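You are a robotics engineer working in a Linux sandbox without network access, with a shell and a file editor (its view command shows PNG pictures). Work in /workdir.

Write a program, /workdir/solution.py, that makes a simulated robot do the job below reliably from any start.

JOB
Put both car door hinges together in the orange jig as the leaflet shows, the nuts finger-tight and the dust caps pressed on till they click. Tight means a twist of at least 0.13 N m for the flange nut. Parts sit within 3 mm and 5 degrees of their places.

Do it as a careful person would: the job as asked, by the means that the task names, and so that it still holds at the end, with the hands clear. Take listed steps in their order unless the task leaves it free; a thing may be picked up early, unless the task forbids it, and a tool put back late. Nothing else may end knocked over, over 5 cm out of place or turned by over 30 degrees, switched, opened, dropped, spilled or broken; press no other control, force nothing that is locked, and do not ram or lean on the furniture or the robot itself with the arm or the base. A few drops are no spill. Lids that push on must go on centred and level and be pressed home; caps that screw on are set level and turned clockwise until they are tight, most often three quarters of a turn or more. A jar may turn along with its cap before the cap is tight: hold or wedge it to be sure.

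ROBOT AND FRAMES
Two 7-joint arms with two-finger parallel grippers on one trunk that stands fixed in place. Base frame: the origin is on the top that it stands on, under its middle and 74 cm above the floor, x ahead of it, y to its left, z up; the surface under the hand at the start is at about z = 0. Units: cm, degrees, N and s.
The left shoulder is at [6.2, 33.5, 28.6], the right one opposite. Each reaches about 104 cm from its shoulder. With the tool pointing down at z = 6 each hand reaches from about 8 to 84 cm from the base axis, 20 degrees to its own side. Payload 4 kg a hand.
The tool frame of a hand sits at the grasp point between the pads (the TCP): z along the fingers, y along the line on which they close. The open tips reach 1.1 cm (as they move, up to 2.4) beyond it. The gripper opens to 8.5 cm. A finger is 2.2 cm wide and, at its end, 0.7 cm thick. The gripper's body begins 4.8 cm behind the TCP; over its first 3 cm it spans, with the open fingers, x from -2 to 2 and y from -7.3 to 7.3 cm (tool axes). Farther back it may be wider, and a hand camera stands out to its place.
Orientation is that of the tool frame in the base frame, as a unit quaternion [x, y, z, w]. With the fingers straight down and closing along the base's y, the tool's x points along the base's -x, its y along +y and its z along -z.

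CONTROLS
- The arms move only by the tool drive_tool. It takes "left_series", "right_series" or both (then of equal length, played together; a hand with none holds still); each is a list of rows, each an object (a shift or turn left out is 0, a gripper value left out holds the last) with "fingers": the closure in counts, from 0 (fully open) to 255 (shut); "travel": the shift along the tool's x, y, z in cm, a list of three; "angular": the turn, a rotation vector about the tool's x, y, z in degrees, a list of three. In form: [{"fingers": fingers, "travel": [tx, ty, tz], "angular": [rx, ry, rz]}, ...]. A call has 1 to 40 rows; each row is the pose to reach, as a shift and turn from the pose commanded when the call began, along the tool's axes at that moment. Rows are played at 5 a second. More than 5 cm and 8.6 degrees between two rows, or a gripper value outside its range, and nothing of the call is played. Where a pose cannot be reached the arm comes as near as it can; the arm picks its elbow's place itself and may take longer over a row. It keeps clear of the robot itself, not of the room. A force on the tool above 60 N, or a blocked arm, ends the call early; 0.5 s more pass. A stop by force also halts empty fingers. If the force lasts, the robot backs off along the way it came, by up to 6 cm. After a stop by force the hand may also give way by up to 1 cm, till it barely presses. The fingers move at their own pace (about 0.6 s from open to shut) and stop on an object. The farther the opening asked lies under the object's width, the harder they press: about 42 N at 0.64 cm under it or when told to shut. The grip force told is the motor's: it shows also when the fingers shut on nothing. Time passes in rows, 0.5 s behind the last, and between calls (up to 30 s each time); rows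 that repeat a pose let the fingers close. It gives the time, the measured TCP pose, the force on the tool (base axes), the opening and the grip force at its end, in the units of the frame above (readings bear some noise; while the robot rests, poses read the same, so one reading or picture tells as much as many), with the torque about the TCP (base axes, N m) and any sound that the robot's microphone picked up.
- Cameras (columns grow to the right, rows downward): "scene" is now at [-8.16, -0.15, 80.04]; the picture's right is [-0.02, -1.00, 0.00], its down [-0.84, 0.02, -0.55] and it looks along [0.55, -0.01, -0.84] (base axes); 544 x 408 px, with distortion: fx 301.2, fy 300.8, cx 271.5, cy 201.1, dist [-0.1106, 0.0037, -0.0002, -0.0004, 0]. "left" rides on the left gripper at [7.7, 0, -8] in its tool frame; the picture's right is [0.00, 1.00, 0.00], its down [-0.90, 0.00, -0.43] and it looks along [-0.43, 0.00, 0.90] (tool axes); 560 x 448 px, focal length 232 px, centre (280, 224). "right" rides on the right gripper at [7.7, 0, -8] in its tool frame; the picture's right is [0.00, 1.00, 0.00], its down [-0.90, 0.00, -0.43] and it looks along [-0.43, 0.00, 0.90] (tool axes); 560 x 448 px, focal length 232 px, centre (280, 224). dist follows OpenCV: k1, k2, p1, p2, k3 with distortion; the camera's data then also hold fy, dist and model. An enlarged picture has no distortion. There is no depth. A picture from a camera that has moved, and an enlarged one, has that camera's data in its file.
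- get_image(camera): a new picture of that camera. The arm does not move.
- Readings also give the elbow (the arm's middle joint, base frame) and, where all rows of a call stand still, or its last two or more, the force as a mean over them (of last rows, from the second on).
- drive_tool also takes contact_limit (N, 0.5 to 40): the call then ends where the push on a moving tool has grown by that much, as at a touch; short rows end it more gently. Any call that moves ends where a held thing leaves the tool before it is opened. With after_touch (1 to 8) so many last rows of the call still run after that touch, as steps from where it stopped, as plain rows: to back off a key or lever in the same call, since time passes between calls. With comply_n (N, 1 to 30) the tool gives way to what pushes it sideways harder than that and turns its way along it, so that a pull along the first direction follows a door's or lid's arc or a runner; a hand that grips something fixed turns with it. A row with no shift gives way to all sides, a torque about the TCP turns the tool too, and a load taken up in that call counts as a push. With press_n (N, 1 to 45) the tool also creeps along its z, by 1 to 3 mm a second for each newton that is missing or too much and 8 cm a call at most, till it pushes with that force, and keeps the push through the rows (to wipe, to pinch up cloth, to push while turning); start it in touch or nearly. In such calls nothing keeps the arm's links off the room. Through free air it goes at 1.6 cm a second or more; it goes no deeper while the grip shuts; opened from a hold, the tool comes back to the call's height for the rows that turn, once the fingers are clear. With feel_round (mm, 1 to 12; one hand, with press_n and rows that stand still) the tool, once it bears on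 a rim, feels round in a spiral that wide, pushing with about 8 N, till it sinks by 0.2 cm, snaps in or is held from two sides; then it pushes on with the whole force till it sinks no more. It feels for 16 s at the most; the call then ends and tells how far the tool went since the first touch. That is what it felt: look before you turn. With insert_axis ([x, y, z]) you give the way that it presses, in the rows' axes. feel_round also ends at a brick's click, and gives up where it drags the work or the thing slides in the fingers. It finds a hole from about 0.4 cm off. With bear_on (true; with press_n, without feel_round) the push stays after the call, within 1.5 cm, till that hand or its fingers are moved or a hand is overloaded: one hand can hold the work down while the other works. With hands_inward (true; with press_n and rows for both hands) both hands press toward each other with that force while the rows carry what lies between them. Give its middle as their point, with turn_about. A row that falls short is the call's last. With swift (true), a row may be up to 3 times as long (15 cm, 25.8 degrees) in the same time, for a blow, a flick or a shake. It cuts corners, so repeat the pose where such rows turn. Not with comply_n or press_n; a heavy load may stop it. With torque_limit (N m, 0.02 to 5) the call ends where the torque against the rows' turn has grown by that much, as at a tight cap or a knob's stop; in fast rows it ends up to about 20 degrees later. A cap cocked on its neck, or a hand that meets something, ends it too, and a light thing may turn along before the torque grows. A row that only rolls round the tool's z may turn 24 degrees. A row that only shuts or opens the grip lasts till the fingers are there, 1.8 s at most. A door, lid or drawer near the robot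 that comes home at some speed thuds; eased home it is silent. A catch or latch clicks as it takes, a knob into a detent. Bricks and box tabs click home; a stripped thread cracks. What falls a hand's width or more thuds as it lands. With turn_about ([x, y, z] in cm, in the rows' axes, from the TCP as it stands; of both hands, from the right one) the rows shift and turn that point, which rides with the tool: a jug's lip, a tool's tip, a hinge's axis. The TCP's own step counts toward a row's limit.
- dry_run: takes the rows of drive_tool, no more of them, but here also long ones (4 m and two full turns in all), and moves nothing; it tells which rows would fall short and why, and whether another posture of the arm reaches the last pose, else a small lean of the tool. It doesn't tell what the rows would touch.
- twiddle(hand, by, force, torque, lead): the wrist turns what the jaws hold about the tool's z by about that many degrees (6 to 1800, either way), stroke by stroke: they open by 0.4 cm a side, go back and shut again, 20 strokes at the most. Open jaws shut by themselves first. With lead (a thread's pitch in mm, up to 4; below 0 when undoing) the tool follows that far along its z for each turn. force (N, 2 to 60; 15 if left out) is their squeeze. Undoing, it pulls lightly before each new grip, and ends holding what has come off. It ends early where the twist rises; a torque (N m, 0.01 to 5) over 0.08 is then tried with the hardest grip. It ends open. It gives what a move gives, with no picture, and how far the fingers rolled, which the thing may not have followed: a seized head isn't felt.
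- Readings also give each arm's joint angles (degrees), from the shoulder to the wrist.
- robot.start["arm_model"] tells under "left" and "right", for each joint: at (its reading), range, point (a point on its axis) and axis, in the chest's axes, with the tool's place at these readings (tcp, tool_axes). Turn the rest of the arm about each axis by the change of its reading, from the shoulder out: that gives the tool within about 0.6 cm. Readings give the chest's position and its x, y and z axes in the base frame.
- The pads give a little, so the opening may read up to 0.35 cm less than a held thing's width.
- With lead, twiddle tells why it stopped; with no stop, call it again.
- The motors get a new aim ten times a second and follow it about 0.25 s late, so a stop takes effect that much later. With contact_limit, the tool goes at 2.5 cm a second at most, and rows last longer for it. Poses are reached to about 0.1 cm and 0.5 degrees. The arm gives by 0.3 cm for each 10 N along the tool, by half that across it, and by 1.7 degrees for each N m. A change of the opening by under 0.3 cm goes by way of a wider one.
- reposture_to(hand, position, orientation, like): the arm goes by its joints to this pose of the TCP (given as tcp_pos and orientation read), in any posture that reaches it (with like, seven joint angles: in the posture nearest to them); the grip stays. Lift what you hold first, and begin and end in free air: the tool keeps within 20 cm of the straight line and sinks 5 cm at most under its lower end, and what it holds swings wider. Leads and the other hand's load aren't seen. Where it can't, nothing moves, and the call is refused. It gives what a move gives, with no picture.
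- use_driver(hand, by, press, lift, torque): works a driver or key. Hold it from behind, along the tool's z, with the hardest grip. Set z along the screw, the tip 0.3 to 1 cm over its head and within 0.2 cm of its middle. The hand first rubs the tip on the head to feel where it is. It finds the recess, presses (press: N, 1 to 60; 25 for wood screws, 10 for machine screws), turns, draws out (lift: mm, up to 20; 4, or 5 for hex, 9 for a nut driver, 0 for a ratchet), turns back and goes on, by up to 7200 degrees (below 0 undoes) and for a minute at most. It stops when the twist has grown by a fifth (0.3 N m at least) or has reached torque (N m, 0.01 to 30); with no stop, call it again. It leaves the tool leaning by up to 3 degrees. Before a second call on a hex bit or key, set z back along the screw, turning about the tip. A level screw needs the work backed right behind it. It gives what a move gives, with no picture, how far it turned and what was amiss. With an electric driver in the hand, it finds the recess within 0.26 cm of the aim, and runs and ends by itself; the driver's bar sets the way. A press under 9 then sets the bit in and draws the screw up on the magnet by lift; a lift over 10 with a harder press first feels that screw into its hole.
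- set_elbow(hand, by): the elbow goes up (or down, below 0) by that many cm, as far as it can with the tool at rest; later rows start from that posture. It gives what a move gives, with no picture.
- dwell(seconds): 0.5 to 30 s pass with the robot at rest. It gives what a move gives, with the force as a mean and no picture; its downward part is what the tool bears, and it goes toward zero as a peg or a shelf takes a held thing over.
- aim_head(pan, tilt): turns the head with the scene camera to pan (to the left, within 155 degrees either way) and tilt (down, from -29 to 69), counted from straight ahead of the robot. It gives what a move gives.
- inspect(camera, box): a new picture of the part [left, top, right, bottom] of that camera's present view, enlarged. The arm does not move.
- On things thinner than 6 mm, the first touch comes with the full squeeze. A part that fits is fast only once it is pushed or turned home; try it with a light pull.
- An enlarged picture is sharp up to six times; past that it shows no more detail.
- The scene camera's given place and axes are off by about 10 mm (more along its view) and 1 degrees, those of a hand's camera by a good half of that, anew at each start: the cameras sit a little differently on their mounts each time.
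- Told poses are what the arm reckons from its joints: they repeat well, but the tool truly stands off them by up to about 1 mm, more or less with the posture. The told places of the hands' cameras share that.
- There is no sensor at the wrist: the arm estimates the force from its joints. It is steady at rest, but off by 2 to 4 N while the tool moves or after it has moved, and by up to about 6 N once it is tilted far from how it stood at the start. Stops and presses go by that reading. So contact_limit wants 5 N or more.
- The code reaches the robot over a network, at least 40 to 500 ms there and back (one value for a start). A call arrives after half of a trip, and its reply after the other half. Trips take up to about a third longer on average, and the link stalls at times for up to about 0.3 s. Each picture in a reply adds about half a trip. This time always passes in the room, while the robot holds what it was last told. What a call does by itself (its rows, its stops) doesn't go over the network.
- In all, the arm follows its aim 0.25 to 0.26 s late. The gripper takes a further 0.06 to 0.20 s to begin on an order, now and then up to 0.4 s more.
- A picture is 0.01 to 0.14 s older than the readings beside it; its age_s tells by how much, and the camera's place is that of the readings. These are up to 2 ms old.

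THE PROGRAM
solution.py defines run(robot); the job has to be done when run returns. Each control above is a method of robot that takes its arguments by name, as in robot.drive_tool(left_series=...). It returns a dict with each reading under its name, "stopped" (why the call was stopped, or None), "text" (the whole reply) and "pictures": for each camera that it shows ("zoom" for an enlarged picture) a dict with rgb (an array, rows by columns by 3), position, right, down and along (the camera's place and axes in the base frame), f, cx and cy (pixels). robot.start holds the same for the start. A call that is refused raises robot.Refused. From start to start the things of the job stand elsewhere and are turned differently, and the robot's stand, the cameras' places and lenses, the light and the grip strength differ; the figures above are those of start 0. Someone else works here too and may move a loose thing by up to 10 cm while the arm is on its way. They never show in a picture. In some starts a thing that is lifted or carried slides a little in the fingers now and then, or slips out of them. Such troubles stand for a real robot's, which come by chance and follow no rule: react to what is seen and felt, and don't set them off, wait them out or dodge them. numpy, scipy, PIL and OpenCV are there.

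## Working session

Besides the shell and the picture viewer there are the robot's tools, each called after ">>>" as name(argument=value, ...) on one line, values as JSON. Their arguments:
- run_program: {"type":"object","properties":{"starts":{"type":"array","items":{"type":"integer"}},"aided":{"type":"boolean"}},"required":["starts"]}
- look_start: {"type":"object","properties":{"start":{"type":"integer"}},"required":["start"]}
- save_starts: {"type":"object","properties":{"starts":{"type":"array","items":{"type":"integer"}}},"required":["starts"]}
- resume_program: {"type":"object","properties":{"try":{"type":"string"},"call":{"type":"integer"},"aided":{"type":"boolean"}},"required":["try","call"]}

Start 0 reads:
clock: 0.0
left_tcp_pos: [45.4, 7.21, 36.31]
left_orientation: [0.001, 1.0, 0.0, 0.0]
left_force: [0.0, 0.0, 0.0]
left_ft_torque: [0.0, 0.0, 0.0]
left_finger_gap: 8.5
left_grasp_force: 0.0
left_joint angles: [17.8, 23.9, -25.3, 68.2, 9.9, 90.0, 138.9]
left_elbow: [22.17, 28.4, 67.19]
right_tcp_pos: [45.72, -29.47, 35.34]
right_orientation: [0.001, 1.0, 0.001, 0.0]
right_force: [0.0, 0.0, 0.0]
right_ft_torque: [0.0, 0.0, 0.0]
right_finger_gap: 8.5
right_grasp_force: 0.1
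right_joint angles: [-43.3, 29.8, -79.8, 82.9, 29.2, 91.0, 145.5]
right_elbow: [20.1, -47.81, 65.4]
chest position: [0.01, 0.0, 28.58]
chest axes: [[1.0, -0.0004, 0.0], [0.0004, 1.0, 0.0], [0.0, 0.0, 1.0]]
head pan, tilt: [-1.1, 56.9]
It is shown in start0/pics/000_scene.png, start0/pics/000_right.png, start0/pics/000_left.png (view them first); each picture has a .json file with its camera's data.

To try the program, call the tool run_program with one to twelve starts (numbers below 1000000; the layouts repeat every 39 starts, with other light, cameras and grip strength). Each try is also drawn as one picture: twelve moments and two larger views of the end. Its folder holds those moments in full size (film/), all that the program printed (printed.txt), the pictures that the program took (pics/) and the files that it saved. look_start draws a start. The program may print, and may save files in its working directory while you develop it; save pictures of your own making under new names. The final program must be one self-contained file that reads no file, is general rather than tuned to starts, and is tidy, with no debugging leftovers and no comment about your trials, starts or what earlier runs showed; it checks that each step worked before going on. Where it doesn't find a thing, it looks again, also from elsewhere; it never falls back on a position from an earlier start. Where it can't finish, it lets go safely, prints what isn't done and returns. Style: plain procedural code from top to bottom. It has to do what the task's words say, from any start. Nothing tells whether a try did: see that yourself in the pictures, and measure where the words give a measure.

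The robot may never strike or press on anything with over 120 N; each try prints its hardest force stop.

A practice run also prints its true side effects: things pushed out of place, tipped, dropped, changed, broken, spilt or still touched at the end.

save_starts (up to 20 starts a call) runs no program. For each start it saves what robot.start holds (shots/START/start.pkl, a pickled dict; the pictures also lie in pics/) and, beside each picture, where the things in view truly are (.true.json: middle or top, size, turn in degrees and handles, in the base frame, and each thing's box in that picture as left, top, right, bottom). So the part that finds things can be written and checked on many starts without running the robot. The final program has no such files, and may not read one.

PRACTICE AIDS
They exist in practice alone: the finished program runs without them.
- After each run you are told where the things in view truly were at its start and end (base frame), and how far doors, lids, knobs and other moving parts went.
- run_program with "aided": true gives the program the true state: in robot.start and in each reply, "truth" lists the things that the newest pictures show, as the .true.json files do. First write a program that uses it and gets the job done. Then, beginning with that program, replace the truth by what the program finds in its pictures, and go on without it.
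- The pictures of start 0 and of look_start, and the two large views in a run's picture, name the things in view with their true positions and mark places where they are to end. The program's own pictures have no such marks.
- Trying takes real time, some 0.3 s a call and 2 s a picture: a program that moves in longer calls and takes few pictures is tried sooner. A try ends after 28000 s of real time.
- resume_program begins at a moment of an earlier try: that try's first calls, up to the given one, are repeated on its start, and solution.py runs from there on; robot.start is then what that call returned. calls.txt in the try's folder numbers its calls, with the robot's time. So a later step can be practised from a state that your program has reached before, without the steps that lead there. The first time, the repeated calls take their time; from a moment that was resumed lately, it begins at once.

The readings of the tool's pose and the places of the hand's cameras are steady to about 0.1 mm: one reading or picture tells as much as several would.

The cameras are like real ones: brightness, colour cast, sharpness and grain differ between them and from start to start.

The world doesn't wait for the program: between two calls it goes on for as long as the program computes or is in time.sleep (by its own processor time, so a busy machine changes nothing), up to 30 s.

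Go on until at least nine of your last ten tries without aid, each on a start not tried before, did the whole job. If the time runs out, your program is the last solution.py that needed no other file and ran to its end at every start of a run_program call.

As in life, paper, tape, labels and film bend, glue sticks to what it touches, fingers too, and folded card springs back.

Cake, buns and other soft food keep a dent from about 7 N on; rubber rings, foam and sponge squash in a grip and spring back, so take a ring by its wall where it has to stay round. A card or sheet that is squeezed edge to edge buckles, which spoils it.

```bash
cd /workdir; ls -laR . | head -50; for f in start0/pics/*.json; do echo $f; cat $f; echo; done; nproc; free -g; python3 -c "import cv2, scipy, numpy; print(cv2.__version__, scipy.__version__, numpy.__version__)"
```

```text
.:
total 16
drwxr-xr-x  4 agent agent 4096 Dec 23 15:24 .
drwxr-xr-x 22 root  root  4096 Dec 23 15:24 ..
drwxr-xr-x  2 agent agent 4096 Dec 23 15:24 pics
drwxr-xr-x  3 agent agent 4096 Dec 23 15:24 start0

./pics:
total 8
drwxr-xr-x 2 agent agent 4096 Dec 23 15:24 .
drwxr-xr-x 4 agent agent 4096 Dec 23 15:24 ..

./start0:
total 12
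drwxr-xr-x 3 agent agent 4096 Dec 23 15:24 .
drwxr-xr-x 4 agent agent 4096 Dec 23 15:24 ..
drwxr-xr-x 2 agent agent 4096 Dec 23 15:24 pics

./start0/pics:
total 968
drwxr-xr-x 2 agent agent   4096 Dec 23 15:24 .
drwxr-xr-x 3 agent agent   4096 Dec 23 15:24 ..
-rw-r--r-- 1 agent agent    193 Jan  1  1970 000_left.json
-rw-r--r-- 1 agent agent 376966 Jan  1  1970 000_left.png
-rw-r--r-- 1 agent agent    191 Jan  1  1970 000_right.json
-rw-r--r-- 1 agent agent 310585 Jan  1  1970 000_right.png
-rw-r--r-- 1 agent agent    275 Jan  1  1970 000_scene.json
-rw-r--r-- 1 agent agent 274813 Jan  1  1970 000_scene.png
start0/pics/000_left.json
{"position": [37.77, 7.17, 44.39], "right": [0.0009, 1.0, -0.0014], "down": [0.9027, -0.0001, 0.4303], "along": [0.4303, -0.0016, -0.9027], "f": 231.7, "cx": 280.0, "cy": 224.0, "age_s": 0.051}
start0/pics/000_right.json
{"position": [38.08, -29.49, 43.41], "right": [0.0017, 1.0, 0.0007], "down": [0.9029, -0.0019, 0.4299], "along": [0.4299, -0.0, -0.9029], "f": 231.7, "cx": 280.0, "cy": 224.0, "age_s": 0.032}
start0/pics/000_scene.json
{"position": [-8.16, -0.15, 80.04], "right": [-0.0204, -0.9998, 0.0], "down": [-0.8375, 0.0171, -0.5462], "along": [0.5461, -0.0111, -0.8377], "f": 301.2, "cx": 271.5, "cy": 201.1, "fy": 300.8, "dist": [-0.1106, 0.0037, -0.0002, -0.0004, 0], "model": "radial", "age_s": 0.04}
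2
               total        used        free      shared  buff/cache   available
Mem:               3           0           3           0           0           3
Swap:              0           0           0
4.12.0 1.16.1 2.3.5
```

View /workdir/start0/pics/000_scene.png

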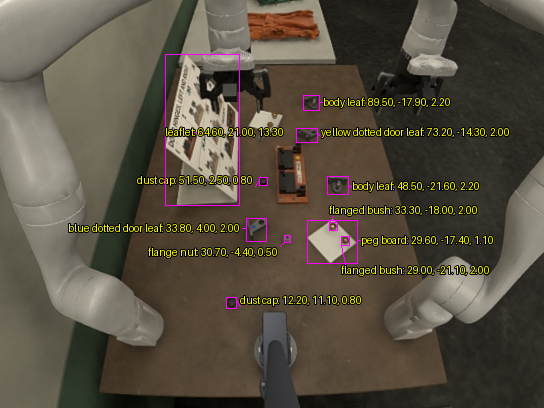

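View /workdir/start0/pics/000_right.png

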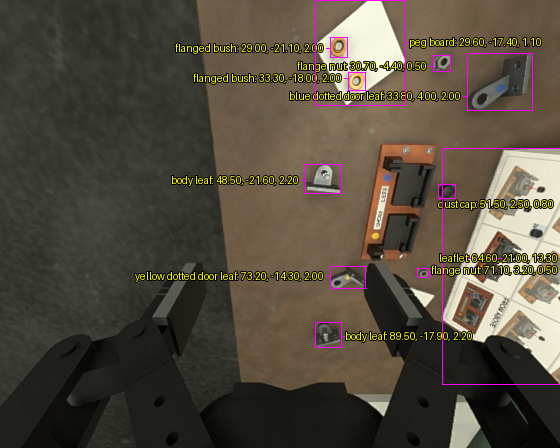

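View /workdir/start0/pics/000_left.png

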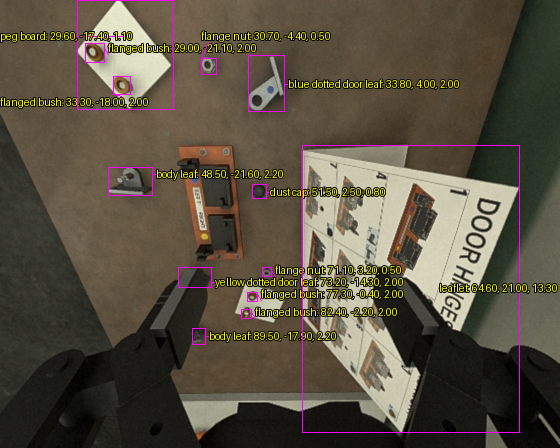

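>>> save_starts(starts=[0,1,2,3,4,5,6,7,8,9,10,11,12,13,14,15,16,17,18,19])

```text
shots/0: start.pkl, pics/000_scene.true.json, pics/000_right.true.json, pics/000_left.true.json
shots/1: start.pkl, pics/000_scene.true.json, pics/000_right.true.json, pics/000_left.true.json
shots/2: start.pkl, pics/000_scene.true.json, pics/000_right.true.json, pics/000_left.true.json
shots/3: start.pkl, pics/000_scene.true.json, pics/000_right.true.json, pics/000_left.true.json
shots/4: start.pkl, pics/000_scene.true.json, pics/000_right.true.json, pics/000_left.true.json
shots/5: start.pkl, pics/000_scene.true.json, pics/000_right.true.json, pics/000_left.true.json
shots/6: start.pkl, pics/000_scene.true.json, pics/000_right.true.json, pics/000_left.true.json
shots/7: start.pkl, pics/000_scene.true.json, pics/000_right.true.json, pics/000_left.true.json
shots/8: start.pkl, pics/000_scene.true.json, pics/000_right.true.json, pics/000_left.true.json
shots/9: start.pkl, pics/000_scene.true.json, pics/000_right.true.json, pics/000_left.true.json
shots/10: start.pkl, pics/000_scene.true.json, pics/000_right.true.json, pics/000_left.true.json
shots/11: start.pkl, pics/000_scene.true.json, pics/000_right.true.json, pics/000_left.true.json
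shots/12: start.pkl, pics/000_scene.true.json, pics/000_right.true.json, pics/000_left.true.json
shots/13: start.pkl, pics/000_scene.true.json, pics/000_right.true.json, pics/000_left.true.json
shots/14: start.pkl, pics/000_scene.true.json, pics/000_right.true.json, pics/000_left.true.json
shots/15: start.pkl, pics/000_scene.true.json, pics/000_right.true.json, pics/000_left.true.json
shots/16: start.pkl, pics/000_scene.true.json, pics/000_right.true.json, pics/000_left.true.json
shots/17: start.pkl, pics/000_scene.true.json, pics/000_right.true.json, pics/000_left.true.json
shots/18: start.pkl, pics/000_scene.true.json, pics/000_right.true.json, pics/000_left.true.json
shots/19: start.pkl, pics/000_scene.true.json, pics/000_right.true.json, pics/000_left.true.json
```

```bash
cd /workdir; ls -R shots | head -40; cat shots/0/pics/*scene*.true.json; python3 -c "
import pickle
d=pickle.load(open('shots/0/start.pkl','rb'))
for k,v in d.items():
    if k!='pictures': print(k,v)
for k,v in d['pictures'].items():
    print(k,{a:(b if a!='rgb' else b.shape) for a,b in v.items()})
"
```

```text
shots:
0
1
10
11
12
13
14
15
16
17
18
19
2
3
4
5
6
7
8
9

shots/0:
pics
start.pkl

shots/0/pics:
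000_left.json
000_left.png
000_left.true.json
000_right.json
000_right.png
000_right.true.json
000_scene.json
000_scene.png
000_scene.true.json

shots/1:
pics
start.pkl
{"time_s": 0.0, "things": [{"name": "body leaf", "centre": [48.5, -21.6, 2.2], "size": [6.4, 4.3, 4.4], "yaw": -96.0, "tilt": 0, "foot_top_z": [0.0, 4.4], "box": [327, 176, 348, 194]}, {"name": "blue dotted door leaf", "centre": [33.8, 4.0, 2.0], "size": [5.9, 6.1, 4.0], "yaw": -73.0, "tilt": 0, "foot_top_z": [0.0, 4.0], "box": [246, 218, 266, 241]}, {"name": "flanged bush", "centre": [29.0, -21.1, 2.0], "size": [2.4, 2.3, 1.0], "yaw": -144.0, "tilt": 180, "foot_top_z": [1.5, 2.6], "box": [341, 236, 349, 245]}, {"name": "flanged bush", "centre": [33.3, -18.0, 2.0], "size": [2.4, 2.3, 1.0], "yaw": -144.0, "tilt": 0, "foot_top_z": [1.5, 2.6], "box": [329, 222, 337, 230]}, {"name": "body leaf", "centre": [89.5, -17.9, 2.2], "size": [6.4, 4.3, 4.4], "yaw": -69.0, "tilt": 0, "foot_top_z": [0.0, 4.4], "box": [303, 95, 319, 110]}, {"name": "yellow dotted door leaf", "centre": [73.2, -14.3, 2.0], "size": [5.9, 6.1, 4.0], "yaw": 143.0, "tilt": 0, "foot_top_z": [0.0, 4.0], "box": [296, 128, 317, 142]}, {"name": "flanged bush", "centre": [77.3, -0.4, 2.0], "size": [2.4, 2.3, 1.0], "yaw": 160.0, "tilt": 180, "foot_top_z": [1.5, 2.6]}, {"name": "flanged bush", "centre": [82.4, -2.2, 2.0], "size": [2.4, 2.3, 1.0], "yaw": 160.0, "tilt": 0, "foot_top_z": [1.5, 2.6]}, {"name": "flange nut", "centre": [30.7, -4.4, 0.5], "size": [2.1, 2.1, 1.0], "yaw": 50.0, "tilt": 0, "foot_top_z": [0.0, 1.0], "box": [284, 235, 290, 242]}, {"name": "dust cap", "centre": [12.2, 11.1, 0.8], "size": [2.5, 2.5, 1.6], "yaw": -127.0, "tilt": 0, "foot_top_z": [0.0, 1.7], "box": [226, 297, 236, 308]}, {"name": "flange nut", "centre": [71.1, 3.2, 0.5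], "size": [2.1, 2.1, 1.0], "yaw": -123.0, "tilt": 0, "foot_top_z": [0.0, 1.0]}, {"name": "dust cap", "centre": [51.5, 2.5, 0.8], "size": [2.5, 2.5, 1.6], "yaw": 71.0, "tilt": 0, "foot_top_z": [0.0, 1.7], "box": [259, 177, 267, 185]}, {"name": "leaflet", "centre": [64.6, 21.0, 13.3], "size": [42.0, 19.3, 26.5], "yaw": 2.0, "tilt": 0, "foot_top_z": [0.0, 26.5], "box": [165, 54, 239, 205]}, {"name": "peg board", "centre": [29.6, -17.4, 1.1], "size": [10.0, 10.4, 2.1], "yaw": 36.0, "tilt": 0, "foot_top_z": [0.0, 2.1], "box": [307, 220, 357, 263]}]}stopped None
text clock: 0.0
left_tcp_pos: [45.4, 7.21, 36.31]
left_orientation: [0.001, 1.0, 0.0, 0.0]
left_force: [0.0, 0.0, 0.0]
left_ft_torque: [0.0, 0.0, 0.0]
left_finger_gap: 8.5
left_grasp_force: 0.0
left_joint angles: [17.8, 23.9, -25.3, 68.2, 9.9, 90.0, 138.9]
left_elbow: [22.17, 28.4, 67.19]
right_tcp_pos: [45.72, -29.47, 35.34]
right_orientation: [0.001, 1.0, 0.001, 0.0]
right_force: [0.0, 0.0, 0.0]
right_ft_torque: [0.0, 0.0, 0.0]
right_finger_gap: 8.5
right_grasp_force: 0.1
right_joint angles: [-43.3, 29.8, -79.8, 82.9, 29.2, 91.0, 145.5]
right_elbow: [20.1, -47.81, 65.4]
chest position: [0.01, 0.0, 28.58]
chest axes: [[1.0, -0.0004, 0.0], [0.0004, 1.0, 0.0], [0.0, 0.0, 1.0]]
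head pan, tilt: [-1.1, 56.9]
clock 0.0
left_tcp_pos [45.4, 7.21, 36.31]
left_orientation [0.001, 1.0, 0.0, 0.0]
left_force [0.0, 0.0, 0.0]
left_ft_torque [0.0, 0.0, 0.0]
left_finger_gap 8.5
left_grasp_force 0.0
left_joint angles [17.8, 23.9, -25.3, 68.2, 9.9, 90.0, 138.9]
left_elbow [22.17, 28.4, 67.19]
right_tcp_pos [45.72, -29.47, 35.34]
right_orientation [0.001, 1.0, 0.001, 0.0]
right_force [0.0, 0.0, 0.0]
right_ft_torque [0.0, 0.0, 0.0]
right_finger_gap 8.5
right_grasp_force 0.1
right_joint angles [-43.3, 29.8, -79.8, 82.9, 29.2, 91.0, 145.5]
right_elbow [20.1, -47.81, 65.4]
chest position [0.01, 0.0, 28.58]
chest axes [[1.0, -0.0004, 0.0], [0.0004, 1.0, 0.0], [0.0, 0.0, 1.0]]
head pan, tilt [-1.1, 56.9]
arm_model {'left': {'at': [17.82, 23.87, -25.25, 68.2, 9.93, 89.96, 138.88], 'range': [[-175.0, 175.0], [-126.0, 126.0], [-175.0, 175.0], [2.0, 145.0], [-175.0, 175.0], [-117.0, 117.0], [-175.0, 175.0]], 'point': [[6.0, 33.0, -12.83], [6.16, 33.51, 0.0], [14.46, 31.51, 19.24], [22.15, 28.44, 38.59], [37.43, 14.25, 38.7], [45.4, 7.26, 38.69], [45.39, 7.24, 21.95]], 'axis': [[0.0, 0.0, -1.0], [0.306, 0.952, 0.0], [0.3852, -0.1238, 0.9145], [0.6482, 0.7416, -0.1726], [0.7529, -0.6581, -0.0002], [0.6581, 0.7529, -0.0002], [0.0003, -0.0005, -1.0]], 'slides': [False, False, False, False, False, False, False], 'tcp': [45.4, 7.23, 7.74], 'tool_axes': [[-1.0, 0.0007, -0.0003], [0.0007, 1.0, -0.0005], [0.0003, -0.0005, -1.0]]}, 'right': {'at': [-43.28, 29.85, -79.8, 82.95, 29.25, 91.03, 145.52], 'range': [[-175.0, 175.0], [-126.0, 126.0], [-175.0, 175.0], [2.0, 145.0], [-175.0, 175.0], [-117.0, 117.0], [-175.0, 175.0]], 'point': [[6.0, -33.0, -12.83], [5.63, -33.39, 0.0], [12.82, -41.03, 18.25], [20.12, -47.76, 36.81], [37.0, -35.53, 37.52], [45.73, -29.54, 37.72], [45.72, -29.49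, 20.97]], 'axis': [[0.0, 0.0, 1.0], [0.6855, 0.728, 0.0], [-0.3624, 0.3412, -0.8673], [-0.5, 0.7142, 0.4898], [-0.8251, -0.5647, -0.019], [-0.5648, 0.8252, 0.0015], [0.0, -0.0018, 1.0]], 'slides': [False, False, False, False, False, False, False], 'tcp': [45.72, -29.46, 6.77], 'tool_axes': [[-1.0, 0.0016, 0.0], [0.0016, 1.0, 0.0018], [0.0, 0.0018, -1.0]]}}
scene {'position': array([-8.16, -0.15, 80.04]), 'right': array([-0.0204, -0.9998,  0.    ]), 'down': array([-0.8375,  0.0171, -0.5462]), 'along': array([ 0.5461, -0.0111, -0.8377]), 'f': 301.2, 'cx': 271.5, 'cy': 201.1, 'fy': 300.8, 'dist': array([-0.1106,  0.0037, -0.0002, -0.0004,  0.    ]), 'model': 'radial', 'age_s': 0.04, 'rgb': (408, 544, 3)}
right {'position': array([ 38.08, -29.49,  43.41]), 'right': array([1.7e-03, 1.0e+00, 7.0e-04]), 'down': array([ 0.9029, -0.0019,  0.4299]), 'along': array([ 0.4299, -0.    , -0.9029]), 'f': 231.7, 'cx': 280.0, 'cy': 224.0, 'age_s': 0.032, 'rgb': (448, 560, 3)}
left {'position': array([37.77,  7.17, 44.39]), 'right': array([ 9.0e-04,  1.0e+00, -1.4e-03]), 'down': array([ 9.027e-01, -1.000e-04,  4.303e-01]), 'along': array([ 0.4303, -0.0016, -0.9027]), 'f': 231.7, 'cx': 280.0, 'cy': 224.0, 'age_s': 0.051, 'rgb': (448, 560, 3)}
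```

```bash
cd /workdir; python3 -c "
from PIL import Image
for k in range(2):
    W=Image.new('RGB',(544*3,408*3))
    for i in range(9):
        W.paste(Image.open(f'shots/{k*9+i}/pics/000_scene.png'),(544*(i%3),408*(i//3)))
    W.save(f'/tmp/m{k}.png')
"
python3 -c "
import json
for s in range(20):
    seen={}
    for c in ['scene','left','right']:
        for t in json.load(open(f'/workdir/shots/{s}/pics/000_{c}.true.json'))['things']:
            seen[(t['name'],tuple(t['centre']))]=t
    print('start',s)
    for k,t in sorted(seen.items()):
        print('   ',t['name'],t['centre'],t['size'],t['yaw'],t['tilt'], [ (a,b) for a,b in t.items() if a not in ('name','centre','size','yaw','tilt','box','foot_top_z')] or '')
" | head -150
```

```text
start 0
    blue dotted door leaf [33.8, 4.0, 2.0] [5.9, 6.1, 4.0] -73.0 0 
    body leaf [48.5, -21.6, 2.2] [6.4, 4.3, 4.4] -96.0 0 
    body leaf [89.5, -17.9, 2.2] [6.4, 4.3, 4.4] -69.0 0 
    dust cap [12.2, 11.1, 0.8] [2.5, 2.5, 1.6] -127.0 0 
    dust cap [51.5, 2.5, 0.8] [2.5, 2.5, 1.6] 71.0 0 
    flange nut [30.7, -4.4, 0.5] [2.1, 2.1, 1.0] 50.0 0 
    flange nut [71.1, 3.2, 0.5] [2.1, 2.1, 1.0] -123.0 0 
    flanged bush [29.0, -21.1, 2.0] [2.4, 2.3, 1.0] -144.0 180 
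    flanged bush [33.3, -18.0, 2.0] [2.4, 2.3, 1.0] -144.0 0 
    flanged bush [77.3, -0.4, 2.0] [2.4, 2.3, 1.0] 160.0 180 
    flanged bush [82.4, -2.2, 2.0] [2.4, 2.3, 1.0] 160.0 0 
    leaflet [64.6, 21.0, 13.3] [42.0, 19.3, 26.5] 2.0 0 
    peg board [29.6, -17.4, 1.1] [10.0, 10.4, 2.1] 36.0 0 
    yellow dotted door leaf [73.2, -14.3, 2.0] [5.9, 6.1, 4.0] 143.0 0 
start 1
    blue dotted door leaf [41.4, -4.0, 2.0] [5.9, 6.1, 4.0] -42.0 0 
    body leaf [18.3, 14.5, 2.2] [6.4, 4.3, 4.4] -147.0 0 
    body leaf [53.9, -32.8, 2.2] [6.4, 4.3, 4.4] 91.0 0 
    dust cap [25.5, -0.7, 1.8] [2.5, 2.5, 1.6] -161.0 0 
    dust cap [36.2, -30.2, 0.8] [2.5, 2.5, 1.6] 19.0 0 
    flange nut [16.1, -6.5, 0.5] [2.1, 2.1, 1.0] 175.0 0 
    flange nut [32.0, 13.2, 0.5] [2.1, 2.1, 1.0] 65.0 0 
    flanged bush [16.4, -27.5, 2.0] [2.4, 2.3, 1.0] 60.0 0 
    flanged bush [19.1, -22.8, 2.0] [2.4, 2.3, 1.0] 60.0 180 
    flanged bush [31.0, 35.6, 2.0] [2.4, 2.3, 1.0] 107.0 180 
    flanged bush [32.6, 30.4, 2.0] [2.4, 2.3, 1.0] 107.0 0 
    leaflet [60.6, -3.9, 13.3] [42.0, 19.3, 26.5] -98.0 0 
    peg board [20.1, -26.5, 1.1] [10.0, 10.4, 2.1] -120.0 0 
    peg board [34.3, 33.8, 1.1] [10.0, 10.4, 2.1] -73.0 0 
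    yellow dotted door leaf [39.5, -19.0, 2.0] [5.9, 6.1, 4.0] -178.0 0 
start 2
    blue dotted door leaf [43.6, 6.8, 2.0] [5.9, 6.1, 4.0] -155.0 0 
    body leaf [14.7, 19.3, 2.2] [6.4, 4.3, 4.4] 138.0 0 
    body leaf [19.4, 3.2, 2.2] [6.4, 4.3, 4.4] 132.0 0 
    dust cap [21.1, 10.9, 0.8] [2.5, 2.5, 1.6] 93.0 0 
    dust cap [21.7, -29.5, 0.8] [2.5, 2.5, 1.6] 105.0 0 
    flange nut [29.5, 34.9, 0.5] [2.1, 2.1, 1.0] -167.0 0 
    flange nut [43.6, -9.2, 0.5] [2.1, 2.1, 1.0] -114.0 0 
    flanged bush [29.2, 24.3, 2.0] [2.4, 2.3, 1.0] 116.0 180 
    flanged bush [30.5, -26.0, 2.0] [2.4, 2.3, 1.0] 103.0 180 
    flanged bush [31.6, 19.5, 2.0] [2.4, 2.3, 1.0] 116.0 0 
    flanged bush [31.7, -31.3, 2.0] [2.4, 2.3, 1.0] 103.0 0 
    leaflet [61.8, 11.1, 13.3] [42.0, 19.3, 26.5] -95.0 0 
    peg board [32.8, 23.1, 1.1] [10.0, 10.4, 2.1] -64.0 0 
    peg board [33.8, -28.1, 1.1] [10.0, 10.4, 2.1] -77.0 0 
    yellow dotted door leaf [20.1, -19.3, 2.0] [5.9, 6.1, 4.0] 92.0 0 
start 3
    blue dotted door leaf [18.2, -0.9, 2.0] [5.9, 6.1, 4.0] -11.0 0 
    body leaf [37.6, 6.1, 2.2] [6.4, 4.3, 4.4] -71.0 0 
    body leaf [39.8, -19.0, 2.2] [6.4, 4.3, 4.4] -50.0 0 
    dust cap [6.7, -22.4, 0.8] [2.5, 2.5, 1.6] 160.0 0 
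    dust cap [26.1, 13.2, 0.8] [2.5, 2.5, 1.6] 77.0 0 
    flange nut [41.4, -37.0, 0.5] [2.1, 2.1, 1.0] -99.0 0 
    flange nut [44.8, -2.7, 0.5] [2.1, 2.1, 1.0] -144.0 0 
    flanged bush [33.4, 20.7, 2.0] [2.4, 2.3, 1.0] 103.0 180 
    flanged bush [34.6, 15.5, 2.0] [2.4, 2.3, 1.0] 103.0 0 
    leaflet [63.6, -12.4, 13.3] [42.0, 19.3, 26.5] -97.0 0 
    peg board [27.7, -40.3, 1.1] [10.0, 10.4, 2.1] -72.0 0 
    peg board [36.6, 18.7, 1.1] [10.0, 10.4, 2.1] -77.0 0 
    yellow dotted door leaf [25.0, -25.5, 2.0] [5.9, 6.1, 4.0] 103.0 0 
start 4
    blue dotted door leaf [11.5, 11.3, 2.0] [5.9, 6.1, 4.0] 131.0 0 
    body leaf [35.5, -2.4, 2.2] [6.4, 4.3, 4.4] 158.0 0 
    body leaf [38.0, 38.5, 2.2] [6.4, 4.3, 4.4] -96.0 0 
    dust cap [11.4, 1.3, 0.8] [2.5, 2.5, 1.6] 152.0 0 
    dust cap [29.0, 34.9, 1.6] [2.5, 2.5, 1.6] 93.0 0 
    flange nut [6.9, -22.9, 0.5] [2.1, 2.1, 1.0] 54.0 0 
    flange nut [36.5, 12.0, 0.5] [2.1, 2.1, 1.0] 103.0 0 
    flanged bush [20.6, -16.8, 2.0] [2.4, 2.3, 1.0] 94.0 180 
    flanged bush [21.0, -22.1, 2.0] [2.4, 2.3, 1.0] 94.0 0 
    flanged bush [23.1, 32.4, 2.0] [2.4, 2.3, 1.0] 110.0 180 
    flanged bush [25.0, 27.3, 2.0] [2.4, 2.3, 1.0] 110.0 0 
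    leaflet [58.8, 2.6, 13.3] [42.0, 19.3, 26.5] -87.0 0 
    peg board [23.5, -19.3, 1.1] [10.0, 10.4, 2.1] -86.0 0 
    peg board [26.6, 30.8, 1.1] [10.0, 10.4, 2.1] -70.0 0 
    yellow dotted door leaf [4.6, -10.4, 2.0] [5.9, 6.1, 4.0] -31.0 0 
start 5
    blue dotted door leaf [12.5, -11.2, 2.0] [5.9, 6.1, 4.0] 129.0 0 
    body leaf [16.3, -27.3, 2.2] [6.4, 4.3, 4.4] 156.0 0 
    body leaf [40.4, 11.4, 2.2] [6.4, 4.3, 4.4] -85.0 0 
    dust cap [32.3, 7.0, 0.8] [2.5, 2.5, 1.6] -29.0 0 
    dust cap [40.0, 0.3, 0.8] [2.5, 2.5, 1.6] -22.0 0 
    flange nut [17.1, 2.8, 0.5] [2.1, 2.1, 1.0] 55.0 0 
    flange nut [19.1, -37.1, 0.5] [2.1, 2.1, 1.0] 166.0 0 
    flanged bush [14.9, 26.6, 2.0] [2.4, 2.3, 1.0] 111.0 180 
    flanged bush [16.9, 21.5, 2.0] [2.4, 2.3, 1.0] 111.0 0 
    flanged bush [28.3, -38.4, 2.0] [2.4, 2.3, 1.0] 87.0 0 
    flanged bush [28.6, -33.0, 2.0] [2.4, 2.3, 1.0] 87.0 180 
    leaflet [62.7, -8.0, 13.3] [42.0, 19.3, 26.5] -98.0 0 
    peg board [18.4, 25.0, 1.1] [10.0, 10.4, 2.1] -69.0 0 
    peg board [31.2, -35.9, 1.1] [10.0, 10.4, 2.1] -93.0 0 
    yellow dotted door leaf [46.4, -38.9, 2.0] [5.9, 6.1, 4.0] 64.0 0 
start 6
    body leaf [33.6, -15.0, 2.2] [6.4, 4.3, 4.4] -54.0 0 
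    body leaf [41.5, -44.1, 2.2] [6.4, 4.3, 4.4] -174.0 0 
    dust cap [0.0, 16.6, 0.8] [2.5, 2.5, 1.6] 37.0 0 
    dust cap [43.3, -17.1, 0.8] [2.5, 2.5, 1.6] -111.0 0 
    flange nut [8.8, -8.5, 0.5] [2.1, 2.1, 1.0] 55.0 0 
    flange nut [16.5, -31.4, 0.5] [2.1, 2.1, 1.0] 92.0 0 
    flanged bush [21.4, -41.4, 2.0] [2.4, 2.3, 1.0] -105.0 0 
    flanged bush [30.4, 22.1, 2.0] [2.4, 2.3, 1.0] -106.0 180 
    flanged bush [31.9, 27.3, 2.0] [2.4, 2.3, 1.0] -106.0 0 
    peg board [18.1, -43.2, 1.1] [10.0, 10.4, 2.1] 75.0 0 
    yellow dotted door leaf [14.7, -24.0, 2.0] [5.9, 6.1, 4.0] -170.0 0 
start 7
    blue dotted door leaf [41.2, 6.0, 2.0] [5.9, 6.1, 4.0] -151.0 0 
    body leaf [8.4, -19.1, 2.2] [6.4, 4.3, 4.4] -109.0 0 
    body leaf [33.0, -18.5, 2.2] [6.4, 4.3, 4.4] -113.0 0 
    dust cap [37.2, -34.9, 0.8] [2.5, 2.5, 1.6] -127.0 0 
    dust cap [37.5, 18.1, 0.8] [2.5, 2.5, 1.6] -128.0 0 
    flange nut [19.2, 0.5, 0.5] [2.1, 2.1, 1.0] 7.0 0 
    flange nut [21.8, 44.2, 0.5] [2.1, 2.1, 1.0] -146.0 0 
    flanged bush [22.9, -33.7, 2.0] [2.4, 2.3, 1.0] 108.0 180 
    flanged bush [24.6, -38.9, 2.0] [2.4, 2.3, 1.0] 108.0 0 
    flanged bush [36.4, 35.6, 2.0] [2.4, 2.3, 1.0] 102.0 180 
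    flanged bush [37.5, 30.3, 2.0] [2.4, 2.3, 1.0] 102.0 0 
    leaflet [60.7, 2.0, 13.3] [42.0, 19.3, 26.5] -94.0 0 
    peg board [26.3, -35.5, 1.1] [10.0, 10.4, 2.1] -72.0 0 
    peg board [39.6, 33.5, 1.1] [10.0, 10.4, 2.1] -78.0 0 
    yellow dotted door leaf [23.4, -19.2, 2.0] [5.9, 6.1, 4.0] -131.0 0 
start 8
    blue dotted door leaf [41.2, -6.0, 2.0] [5.9, 6.1, 4.0] 160.0 0 
    body leaf [15.0, -5.5, 2.2] [6.4, 4.3, 4.4] 128.0 0 
    body leaf [45.4, 32.9, 2.2] [6.4, 4.3, 4.4] -157.0 0 
    dust cap [10.0, 3.8, 0.8] [2.5, 2.5, 1.6] 113.0 0 
    dust cap [22.5, -34.0, 0.8] [2.5, 2.5, 1.6] -13.0 0 
    flange nut [18.4, 5.5, 0.5] [2.1, 2.1, 1.0] -11.0 0 
    flange nut [26.6, -22.7, 0.5] [2.1, 2.1, 1.0] 149.0 0 
    flanged bush [17.2, 23.2, 2.0] [2.4, 2.3, 1.0] 73.0 0 
    flanged bush [18.7, 28.4, 2.0] [2.4, 2.3, 1.0] 73.0 180 
    flanged bush [29.7, -36.9, 2.0] [2.4, 2.3, 1.0] 113.0 180 
    flanged bush [31.8, -41.9, 2.0] [2.4, 2.3, 1.0] 113.0 0 
    leaflet [65.0, -4.9, 13.3] [42.0, 19.3, 26.5] -94.0 0 
    peg board [20.6, 25.0, 1.1] [10.0, 10.4, 2.1] -107.0 0 
    peg board [33.2, -38.3, 1.1] [10.0, 10.4, 2.1] -67.0 0 
    yellow dotted door leaf [44.6, -21.8, 2.0] [5.9, 6.1, 4.0] 154.0 0 
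start 9
    blue dotted door leaf [47.2, 17.6, 2.0] [5.9, 6.1, 4.0] 96.0 0 
    body leaf [38.9, 18.0, 2.2] [6.4, 4.3, 4.4] 70.0 0 
    body leaf [72.7, -14.7, 2.2] [6.4, 4.3, 4.4] 176.0 0 
    dust cap [28.1, 0.4, 0.8] [2.5, 2.5, 1.6] 108.0 0 
    dust cap [82.4, 21.5, 0.8] [2.5, 2.5, 1.6] -117.0 0 
    flange nut [30.0, 20.0, 0.5] [2.1, 2.1, 1.0] -132.0 0 
    flange nut [63.5, -7.7, 0.5] [2.1, 2.1, 1.0] -54.0 0 
    flanged bush [24.7, 13.3, 2.0] [2.4, 2.3, 1.0] -2.0 0 
    flanged bush [30.1, 13.1, 2.0] [2.4, 2.3, 1.0] -2.0 180 
    flanged bush [75.1, 11.8, 2.0] [2.4, 2.3, 1.0] 34.0 0 
    flanged bush [79.6, 14.8, 2.0] [2.4, 2.3, 1.0] 34.0 180 
    leaflet [45.2, -25.8, 13.3] [42.0, 19.3, 26.5] -173.0 0 Exception ignored on flushing sys.stdout:
BrokenPipeError: [Errno 32] Broken pipe
```

View /tmp/m0.png

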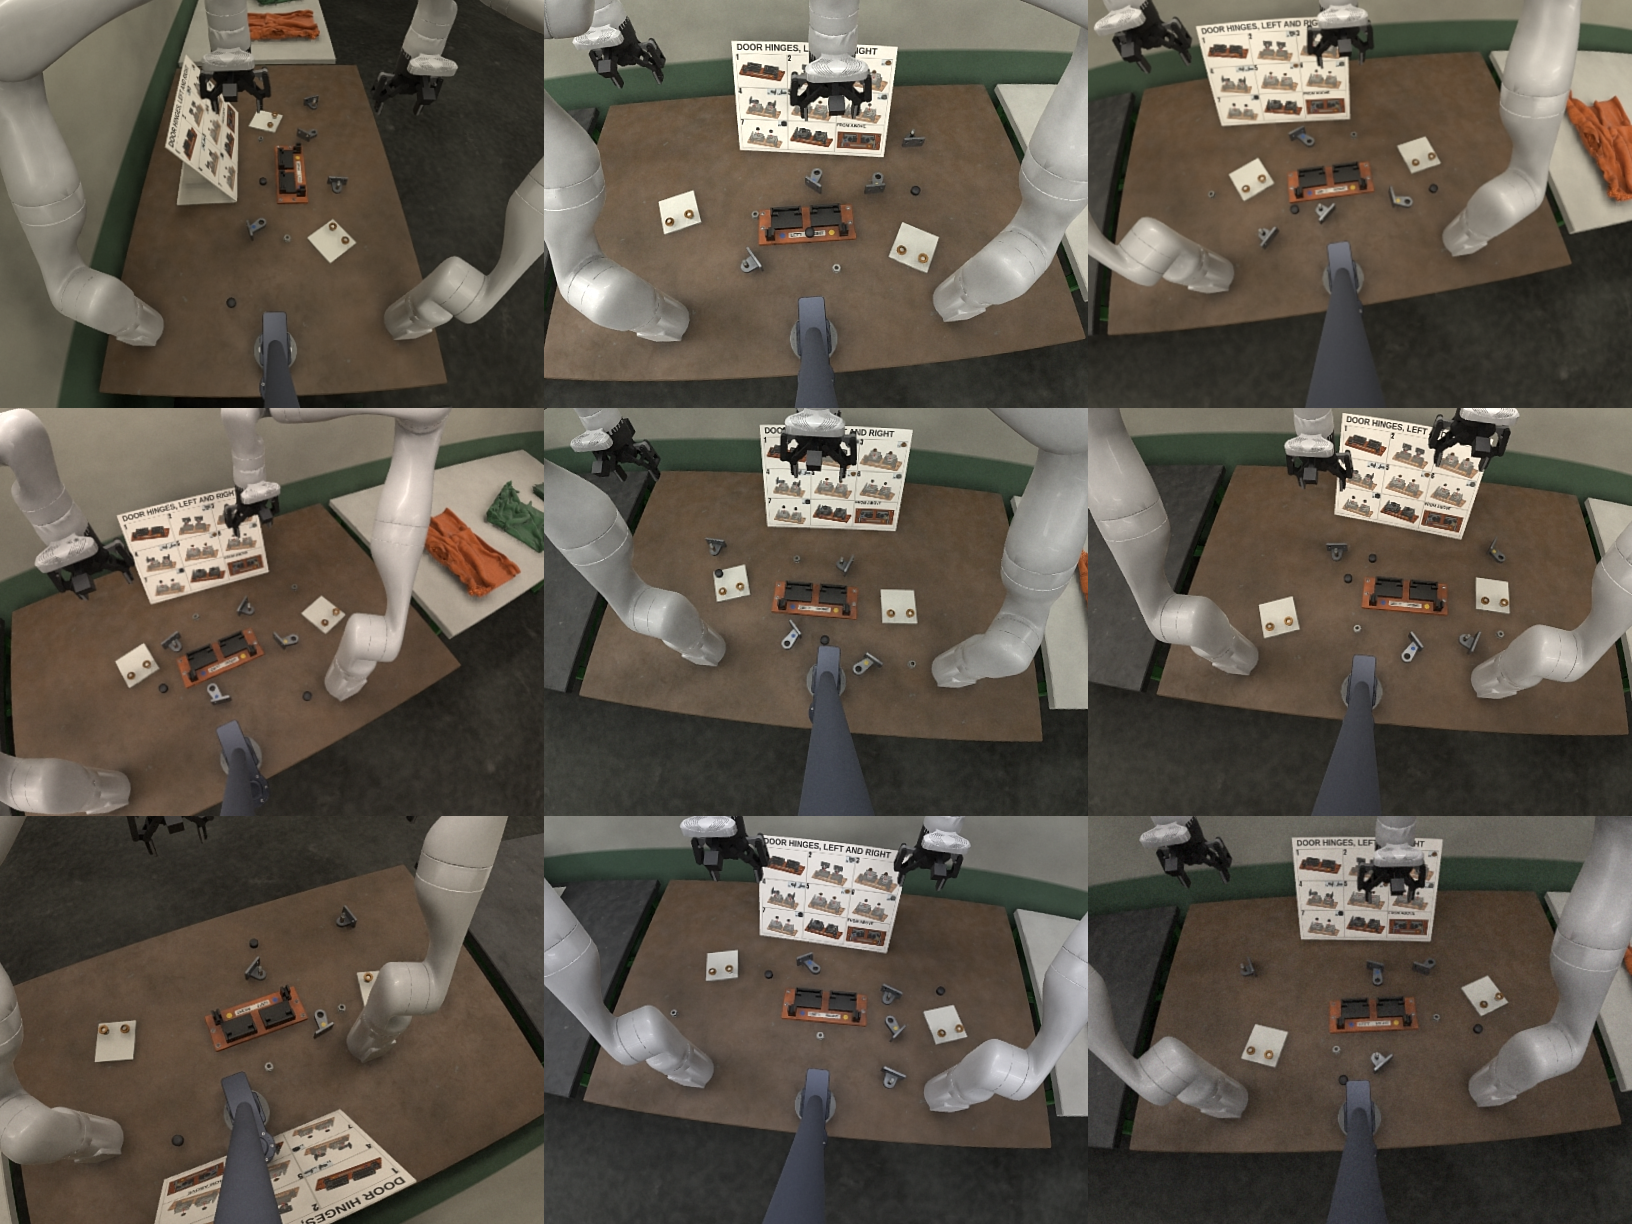

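View /tmp/m1.png

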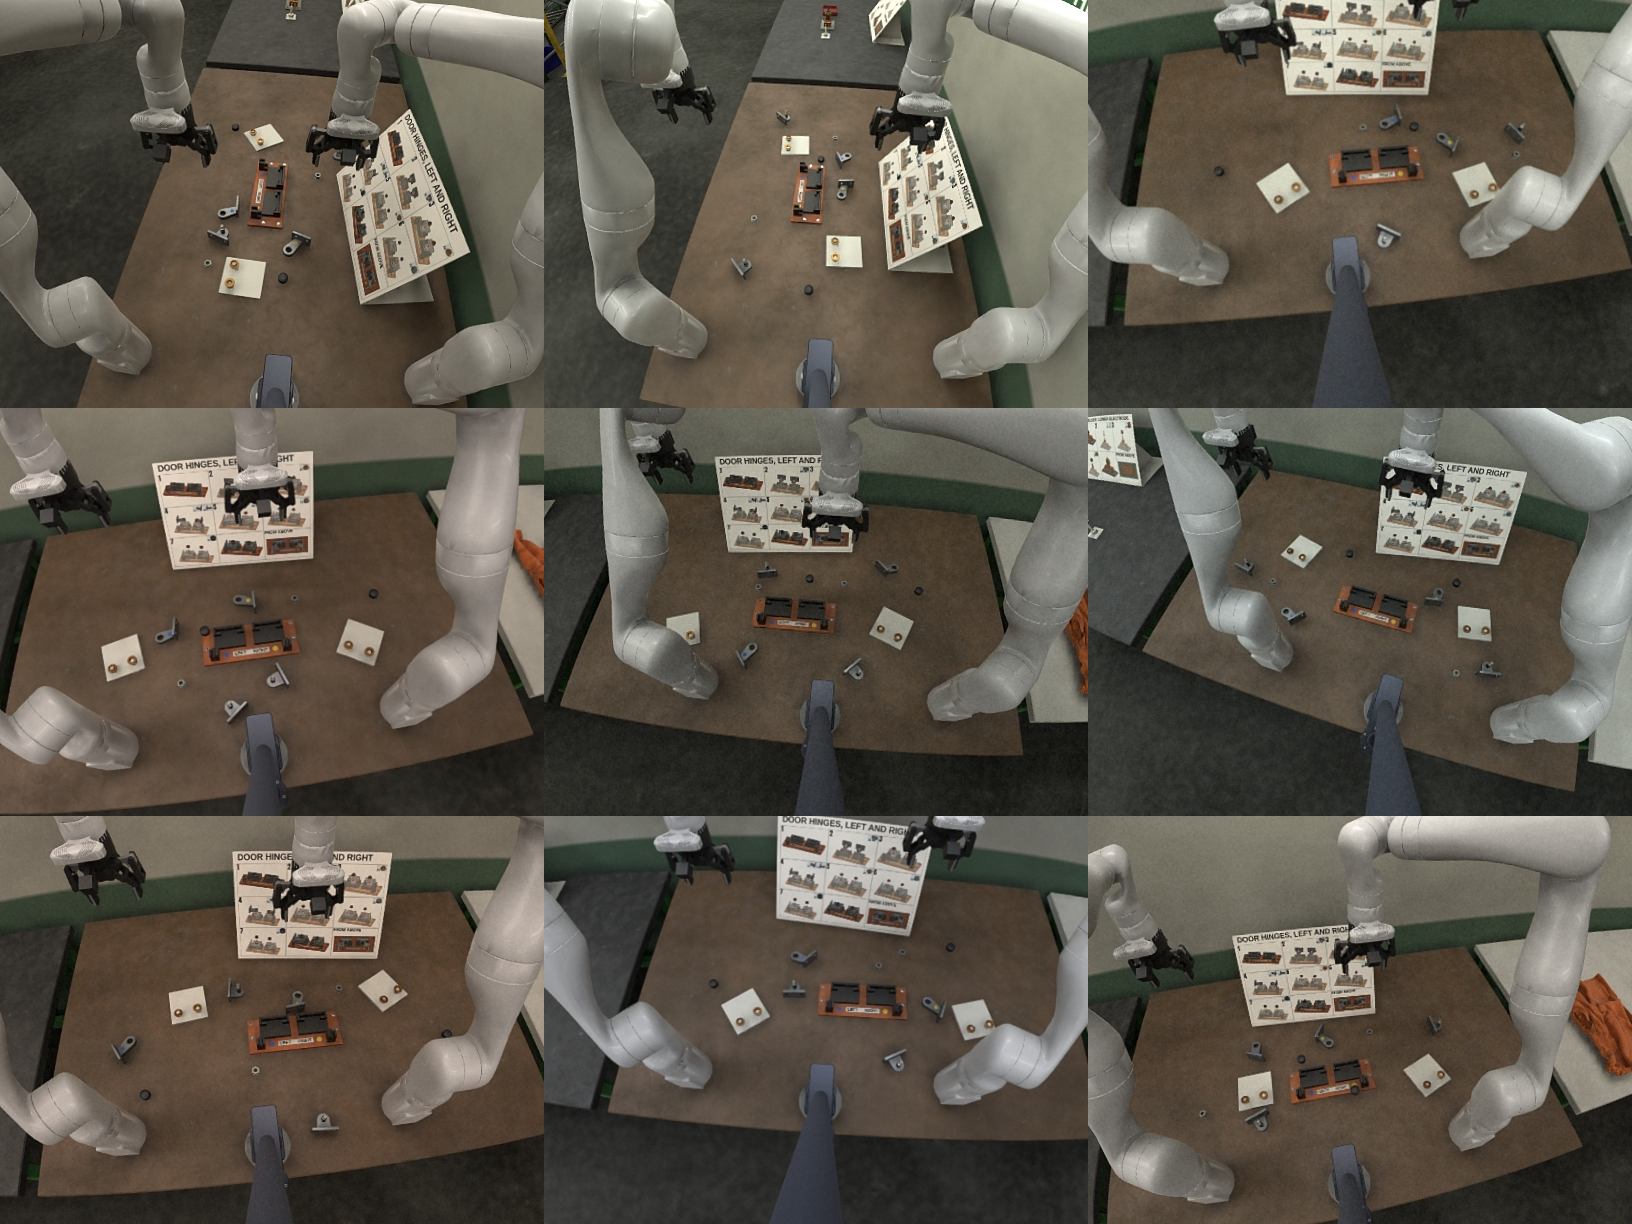

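```bash
cd /workdir; cat > solution.py <<'EOF'
import numpy as np
from PIL import Image
def run(robot):
    print([m for m in dir(robot) if not m.startswith('_')])
    r=robot.reposture_to(hand='left',position=[35,35,35],orientation=[0,1,0,0])
    print(r['text'])
    r=robot.reposture_to(hand='right',position=[35,-35,35],orientation=[0,1,0,0])
    r=robot.aim_head(pan=0,tilt=45)
    print(r['text'], r['pictures'].keys())
    r=robot.get_image(camera='scene')
    print(r['text'])
    p=r['pictures']['scene']
    def proj(P):
        d=np.array(P)-p['position']; z=d@p['along']
        return p['cx']+p['f']*(d@p['right'])/z, p['cy']+p['f']*(d@p['down'])/z
    u,v=proj([59,2,13])
    print(u,v)
    r=robot.inspect(camera='scene',box=[int(u-90),int(v-75),int(u+90),int(v+60)])
    print(r['text'], {k:(v if k!='rgb' else v.shape) for k,v in r['pictures']['zoom'].items()})
    for i in range(2):
        for j in range(2):
            r=robot.inspect(camera='scene',box=[int(u-90+i*85),int(v-70+j*60),int(u+5+i*85),int(v+1+j*60)])
EOF
```

```text
(no output)
```

>>> run_program(starts=[7], aided=true)

```text
start 7: the program ran to its end; ended at 9 s after 9 calls; force stops 0; side effects: none; picture: runs/002_start7/film.png
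truly, at the start (base frame, cm): body leaf middle [33.0, -18.5, 2.2], turned -113.0 degrees; blue dotted door leaf middle [41.2, 6.0, 2.0], turned -151.0 degrees; flanged bush middle [36.4, 35.6, 2.0], turned 102.0 degrees; flanged bush middle [37.5, 30.3, 2.0], turned 102.0 degrees; body leaf middle [8.4, -19.1, 2.2], turned -109.0 degrees; yellow dotted door leaf middle [23.4, -19.2, 2.0], turned -131.0 degrees; flanged bush middle [22.9, -33.7, 2.0], turned 108.0 degrees; flanged bush middle [24.6, -38.9, 2.0], turned 108.0 degrees; flange nut middle [21.8, 44.2, 0.5], turned -146.0 degrees; dust cap middle [37.5, 18.1, 0.8], turned -128.0 degrees; flange nut middle [19.2, 0.5, 0.5], turned 7.0 degrees; dust cap middle [37.2, -34.9, 0.8], turned -127.0 degrees; leaflet middle [60.7, 2.0, 13.3], turned -94.0 degrees; peg board middle [39.6, 33.5, 1.1], turned -78.0 degrees; peg board middle [26.3, -35.5, 1.1], turned -72.0 degrees
truly, at the end (base frame, cm): body leaf middle [33.0, -18.5, 2.2], turned -113.0 degrees; blue dotted door leaf middle [41.2, 6.0, 2.0], turned -151.0 degrees; flanged bush middle [36.4, 35.6, 2.0], turned 102.0 degrees; flanged bush middle [37.5, 30.3, 2.0], turned 102.0 degrees; body leaf middle [8.4, -19.1, 2.2], turned -109.0 degrees; yellow dotted door leaf middle [23.4, -19.2, 2.0], turned -131.0 degrees; flanged bush middle [22.9, -33.7, 2.0], turned 108.0 degrees; flanged bush middle [24.6, -38.9, 2.0], turned 108.0 degrees; flange nut middle [21.8, 44.2, 0.5], turned -146.0 degrees; dust cap middle [37.5, 18.1, 0.8], turned -128.0 degrees; flange nut middle [19.2, 0.5, 0.5], turned 7.0 degrees; dust cap middle [37.2, -34.9, 0.8], turned -127.0 degrees; peg board middle [39.6, 33.5, 1.1], turned -78.0 degrees; peg board middle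 [26.3, -35.5, 1.1], turned -72.0 degrees
['Refused', 'start']
clock: 2.9
left_tcp_pos: [35.03, 34.99, 34.98]
left_orientation: [0.003, 1.0, -0.002, -0.001]
left_force: [0.7, 1.0, 0.3]
left_ft_torque: [-0.19, 0.2, -0.08]
left_finger_gap: 8.52
left_grasp_force: 0.1
left_joint angles: [-79.3, 26.4, -106.3, 99.7, 25.1, 88.4, 150.7]
left_elbow: [7.99, 51.1, 66.5]
right_tcp_pos: [50.36, -20.33, 28.48]
right_orientation: [-0.001, 1.0, 0.0, 0.0]
right_force: [-0.7, 0.5, 0.5]
right_ft_torque: [-0.07, -0.12, 0.0]
right_finger_gap: 8.52
right_grasp_force: 0.1
right_joint angles: [-17.3, 32.0, -55.7, 81.7, 26.3, 80.1, 141.2]
right_elbow: [26.59, -40.3, 64.58]
chest position: [-0.01, -0.01, 28.59]
chest axes: [[1.0, 0.0, 0.0], [0.0, 1.0, 0.0], [0.0, 0.0, 1.0]]
head pan, tilt: [5.1, 66.4]
clock: 7.8
left_tcp_pos: [35.04, 34.97, 34.98]
left_orientation: [0.003, 1.0, -0.001, -0.002]
left_force: [1.4, -0.1, 1.0]
left_ft_torque: [-0.1, 0.22, -0.25]
left_finger_gap: 8.52
left_grasp_force: 0.0
left_joint angles: [-79.2, 26.4, -106.2, 99.7, 25.1, 88.4, 150.7]
left_elbow: [8.11, 51.12, 66.6]
right_tcp_pos: [35.01, -35.01, 34.99]
right_orientation: [0.001, 1.0, 0.003, -0.001]
right_force: [0.4, -0.1, -1.3]
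right_ft_torque: [0.06, 0.09, -0.14]
right_finger_gap: 8.52
right_grasp_force: 0.0
right_joint angles: [-79.6, 26.4, -106.3, 99.7, 24.9, 88.3, 150.7]
right_elbow: [7.89, -51.1, 66.6]
chest position: [-0.01, -0.01, 28.59]
chest axes: [[1.0, 0.0, 0.0], [0.0, 1.0, 0.0], [0.0, 0.0, 1.0]]
head pan, tilt: [-0.1, 45.1] dict_keys([])
taken
265.11792201439795 207.1123921560898
2.97 times; it has an f, cx and cy of its own {'position': array([-6.81e+00, -1.00e-02,  8.18e+01]), 'right': array([-0.0013, -1.    ,  0.    ]), 'down': array([-0.7081,  0.0009, -0.7061]), 'along': array([ 0.7061, -0.0009, -0.7081]), 'f': 863.8, 'cx': 291.8, 'cy': 209.6, 'age_s': 0.041, 'rgb': (410, 544, 3)}
```

>>> save_starts(starts=[20,21,22,23,24,25,26,27,28,29,30,31,32,33,34,35,36,37,38])

```text
shots/20: start.pkl, pics/000_scene.true.json, pics/000_right.true.json, pics/000_left.true.json
shots/21: start.pkl, pics/000_scene.true.json, pics/000_right.true.json, pics/000_left.true.json
shots/22: start.pkl, pics/000_scene.true.json, pics/000_right.true.json, pics/000_left.true.json
shots/23: start.pkl, pics/000_scene.true.json, pics/000_right.true.json, pics/000_left.true.json
shots/24: start.pkl, pics/000_scene.true.json, pics/000_right.true.json, pics/000_left.true.json
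shots/25: start.pkl, pics/000_scene.true.json, pics/000_right.true.json, pics/000_left.true.json
shots/26: start.pkl, pics/000_scene.true.json, pics/000_right.true.json, pics/000_left.true.json
shots/27: start.pkl, pics/000_scene.true.json, pics/000_right.true.json, pics/000_left.true.json
shots/28: start.pkl, pics/000_scene.true.json, pics/000_right.true.json, pics/000_left.true.json
shots/29: start.pkl, pics/000_scene.true.json, pics/000_right.true.json, pics/000_left.true.json
shots/30: start.pkl, pics/000_scene.true.json, pics/000_right.true.json, pics/000_left.true.json
shots/31: start.pkl, pics/000_scene.true.json, pics/000_right.true.json, pics/000_left.true.json
shots/32: start.pkl, pics/000_scene.true.json, pics/000_right.true.json, pics/000_left.true.json
shots/33: start.pkl, pics/000_scene.true.json, pics/000_right.true.json, pics/000_left.true.json
shots/34: start.pkl, pics/000_scene.true.json, pics/000_right.true.json, pics/000_left.true.json
shots/35: start.pkl, pics/000_scene.true.json, pics/000_right.true.json, pics/000_left.true.json
shots/36: start.pkl, pics/000_scene.true.json, pics/000_right.true.json, pics/000_left.true.json
shots/37: start.pkl, pics/000_scene.true.json, pics/000_right.true.json, pics/000_left.true.json
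shots/38: start.pkl, pics/000_scene.true.json, pics/000_right.true.json, pics/000_left.true.json
```

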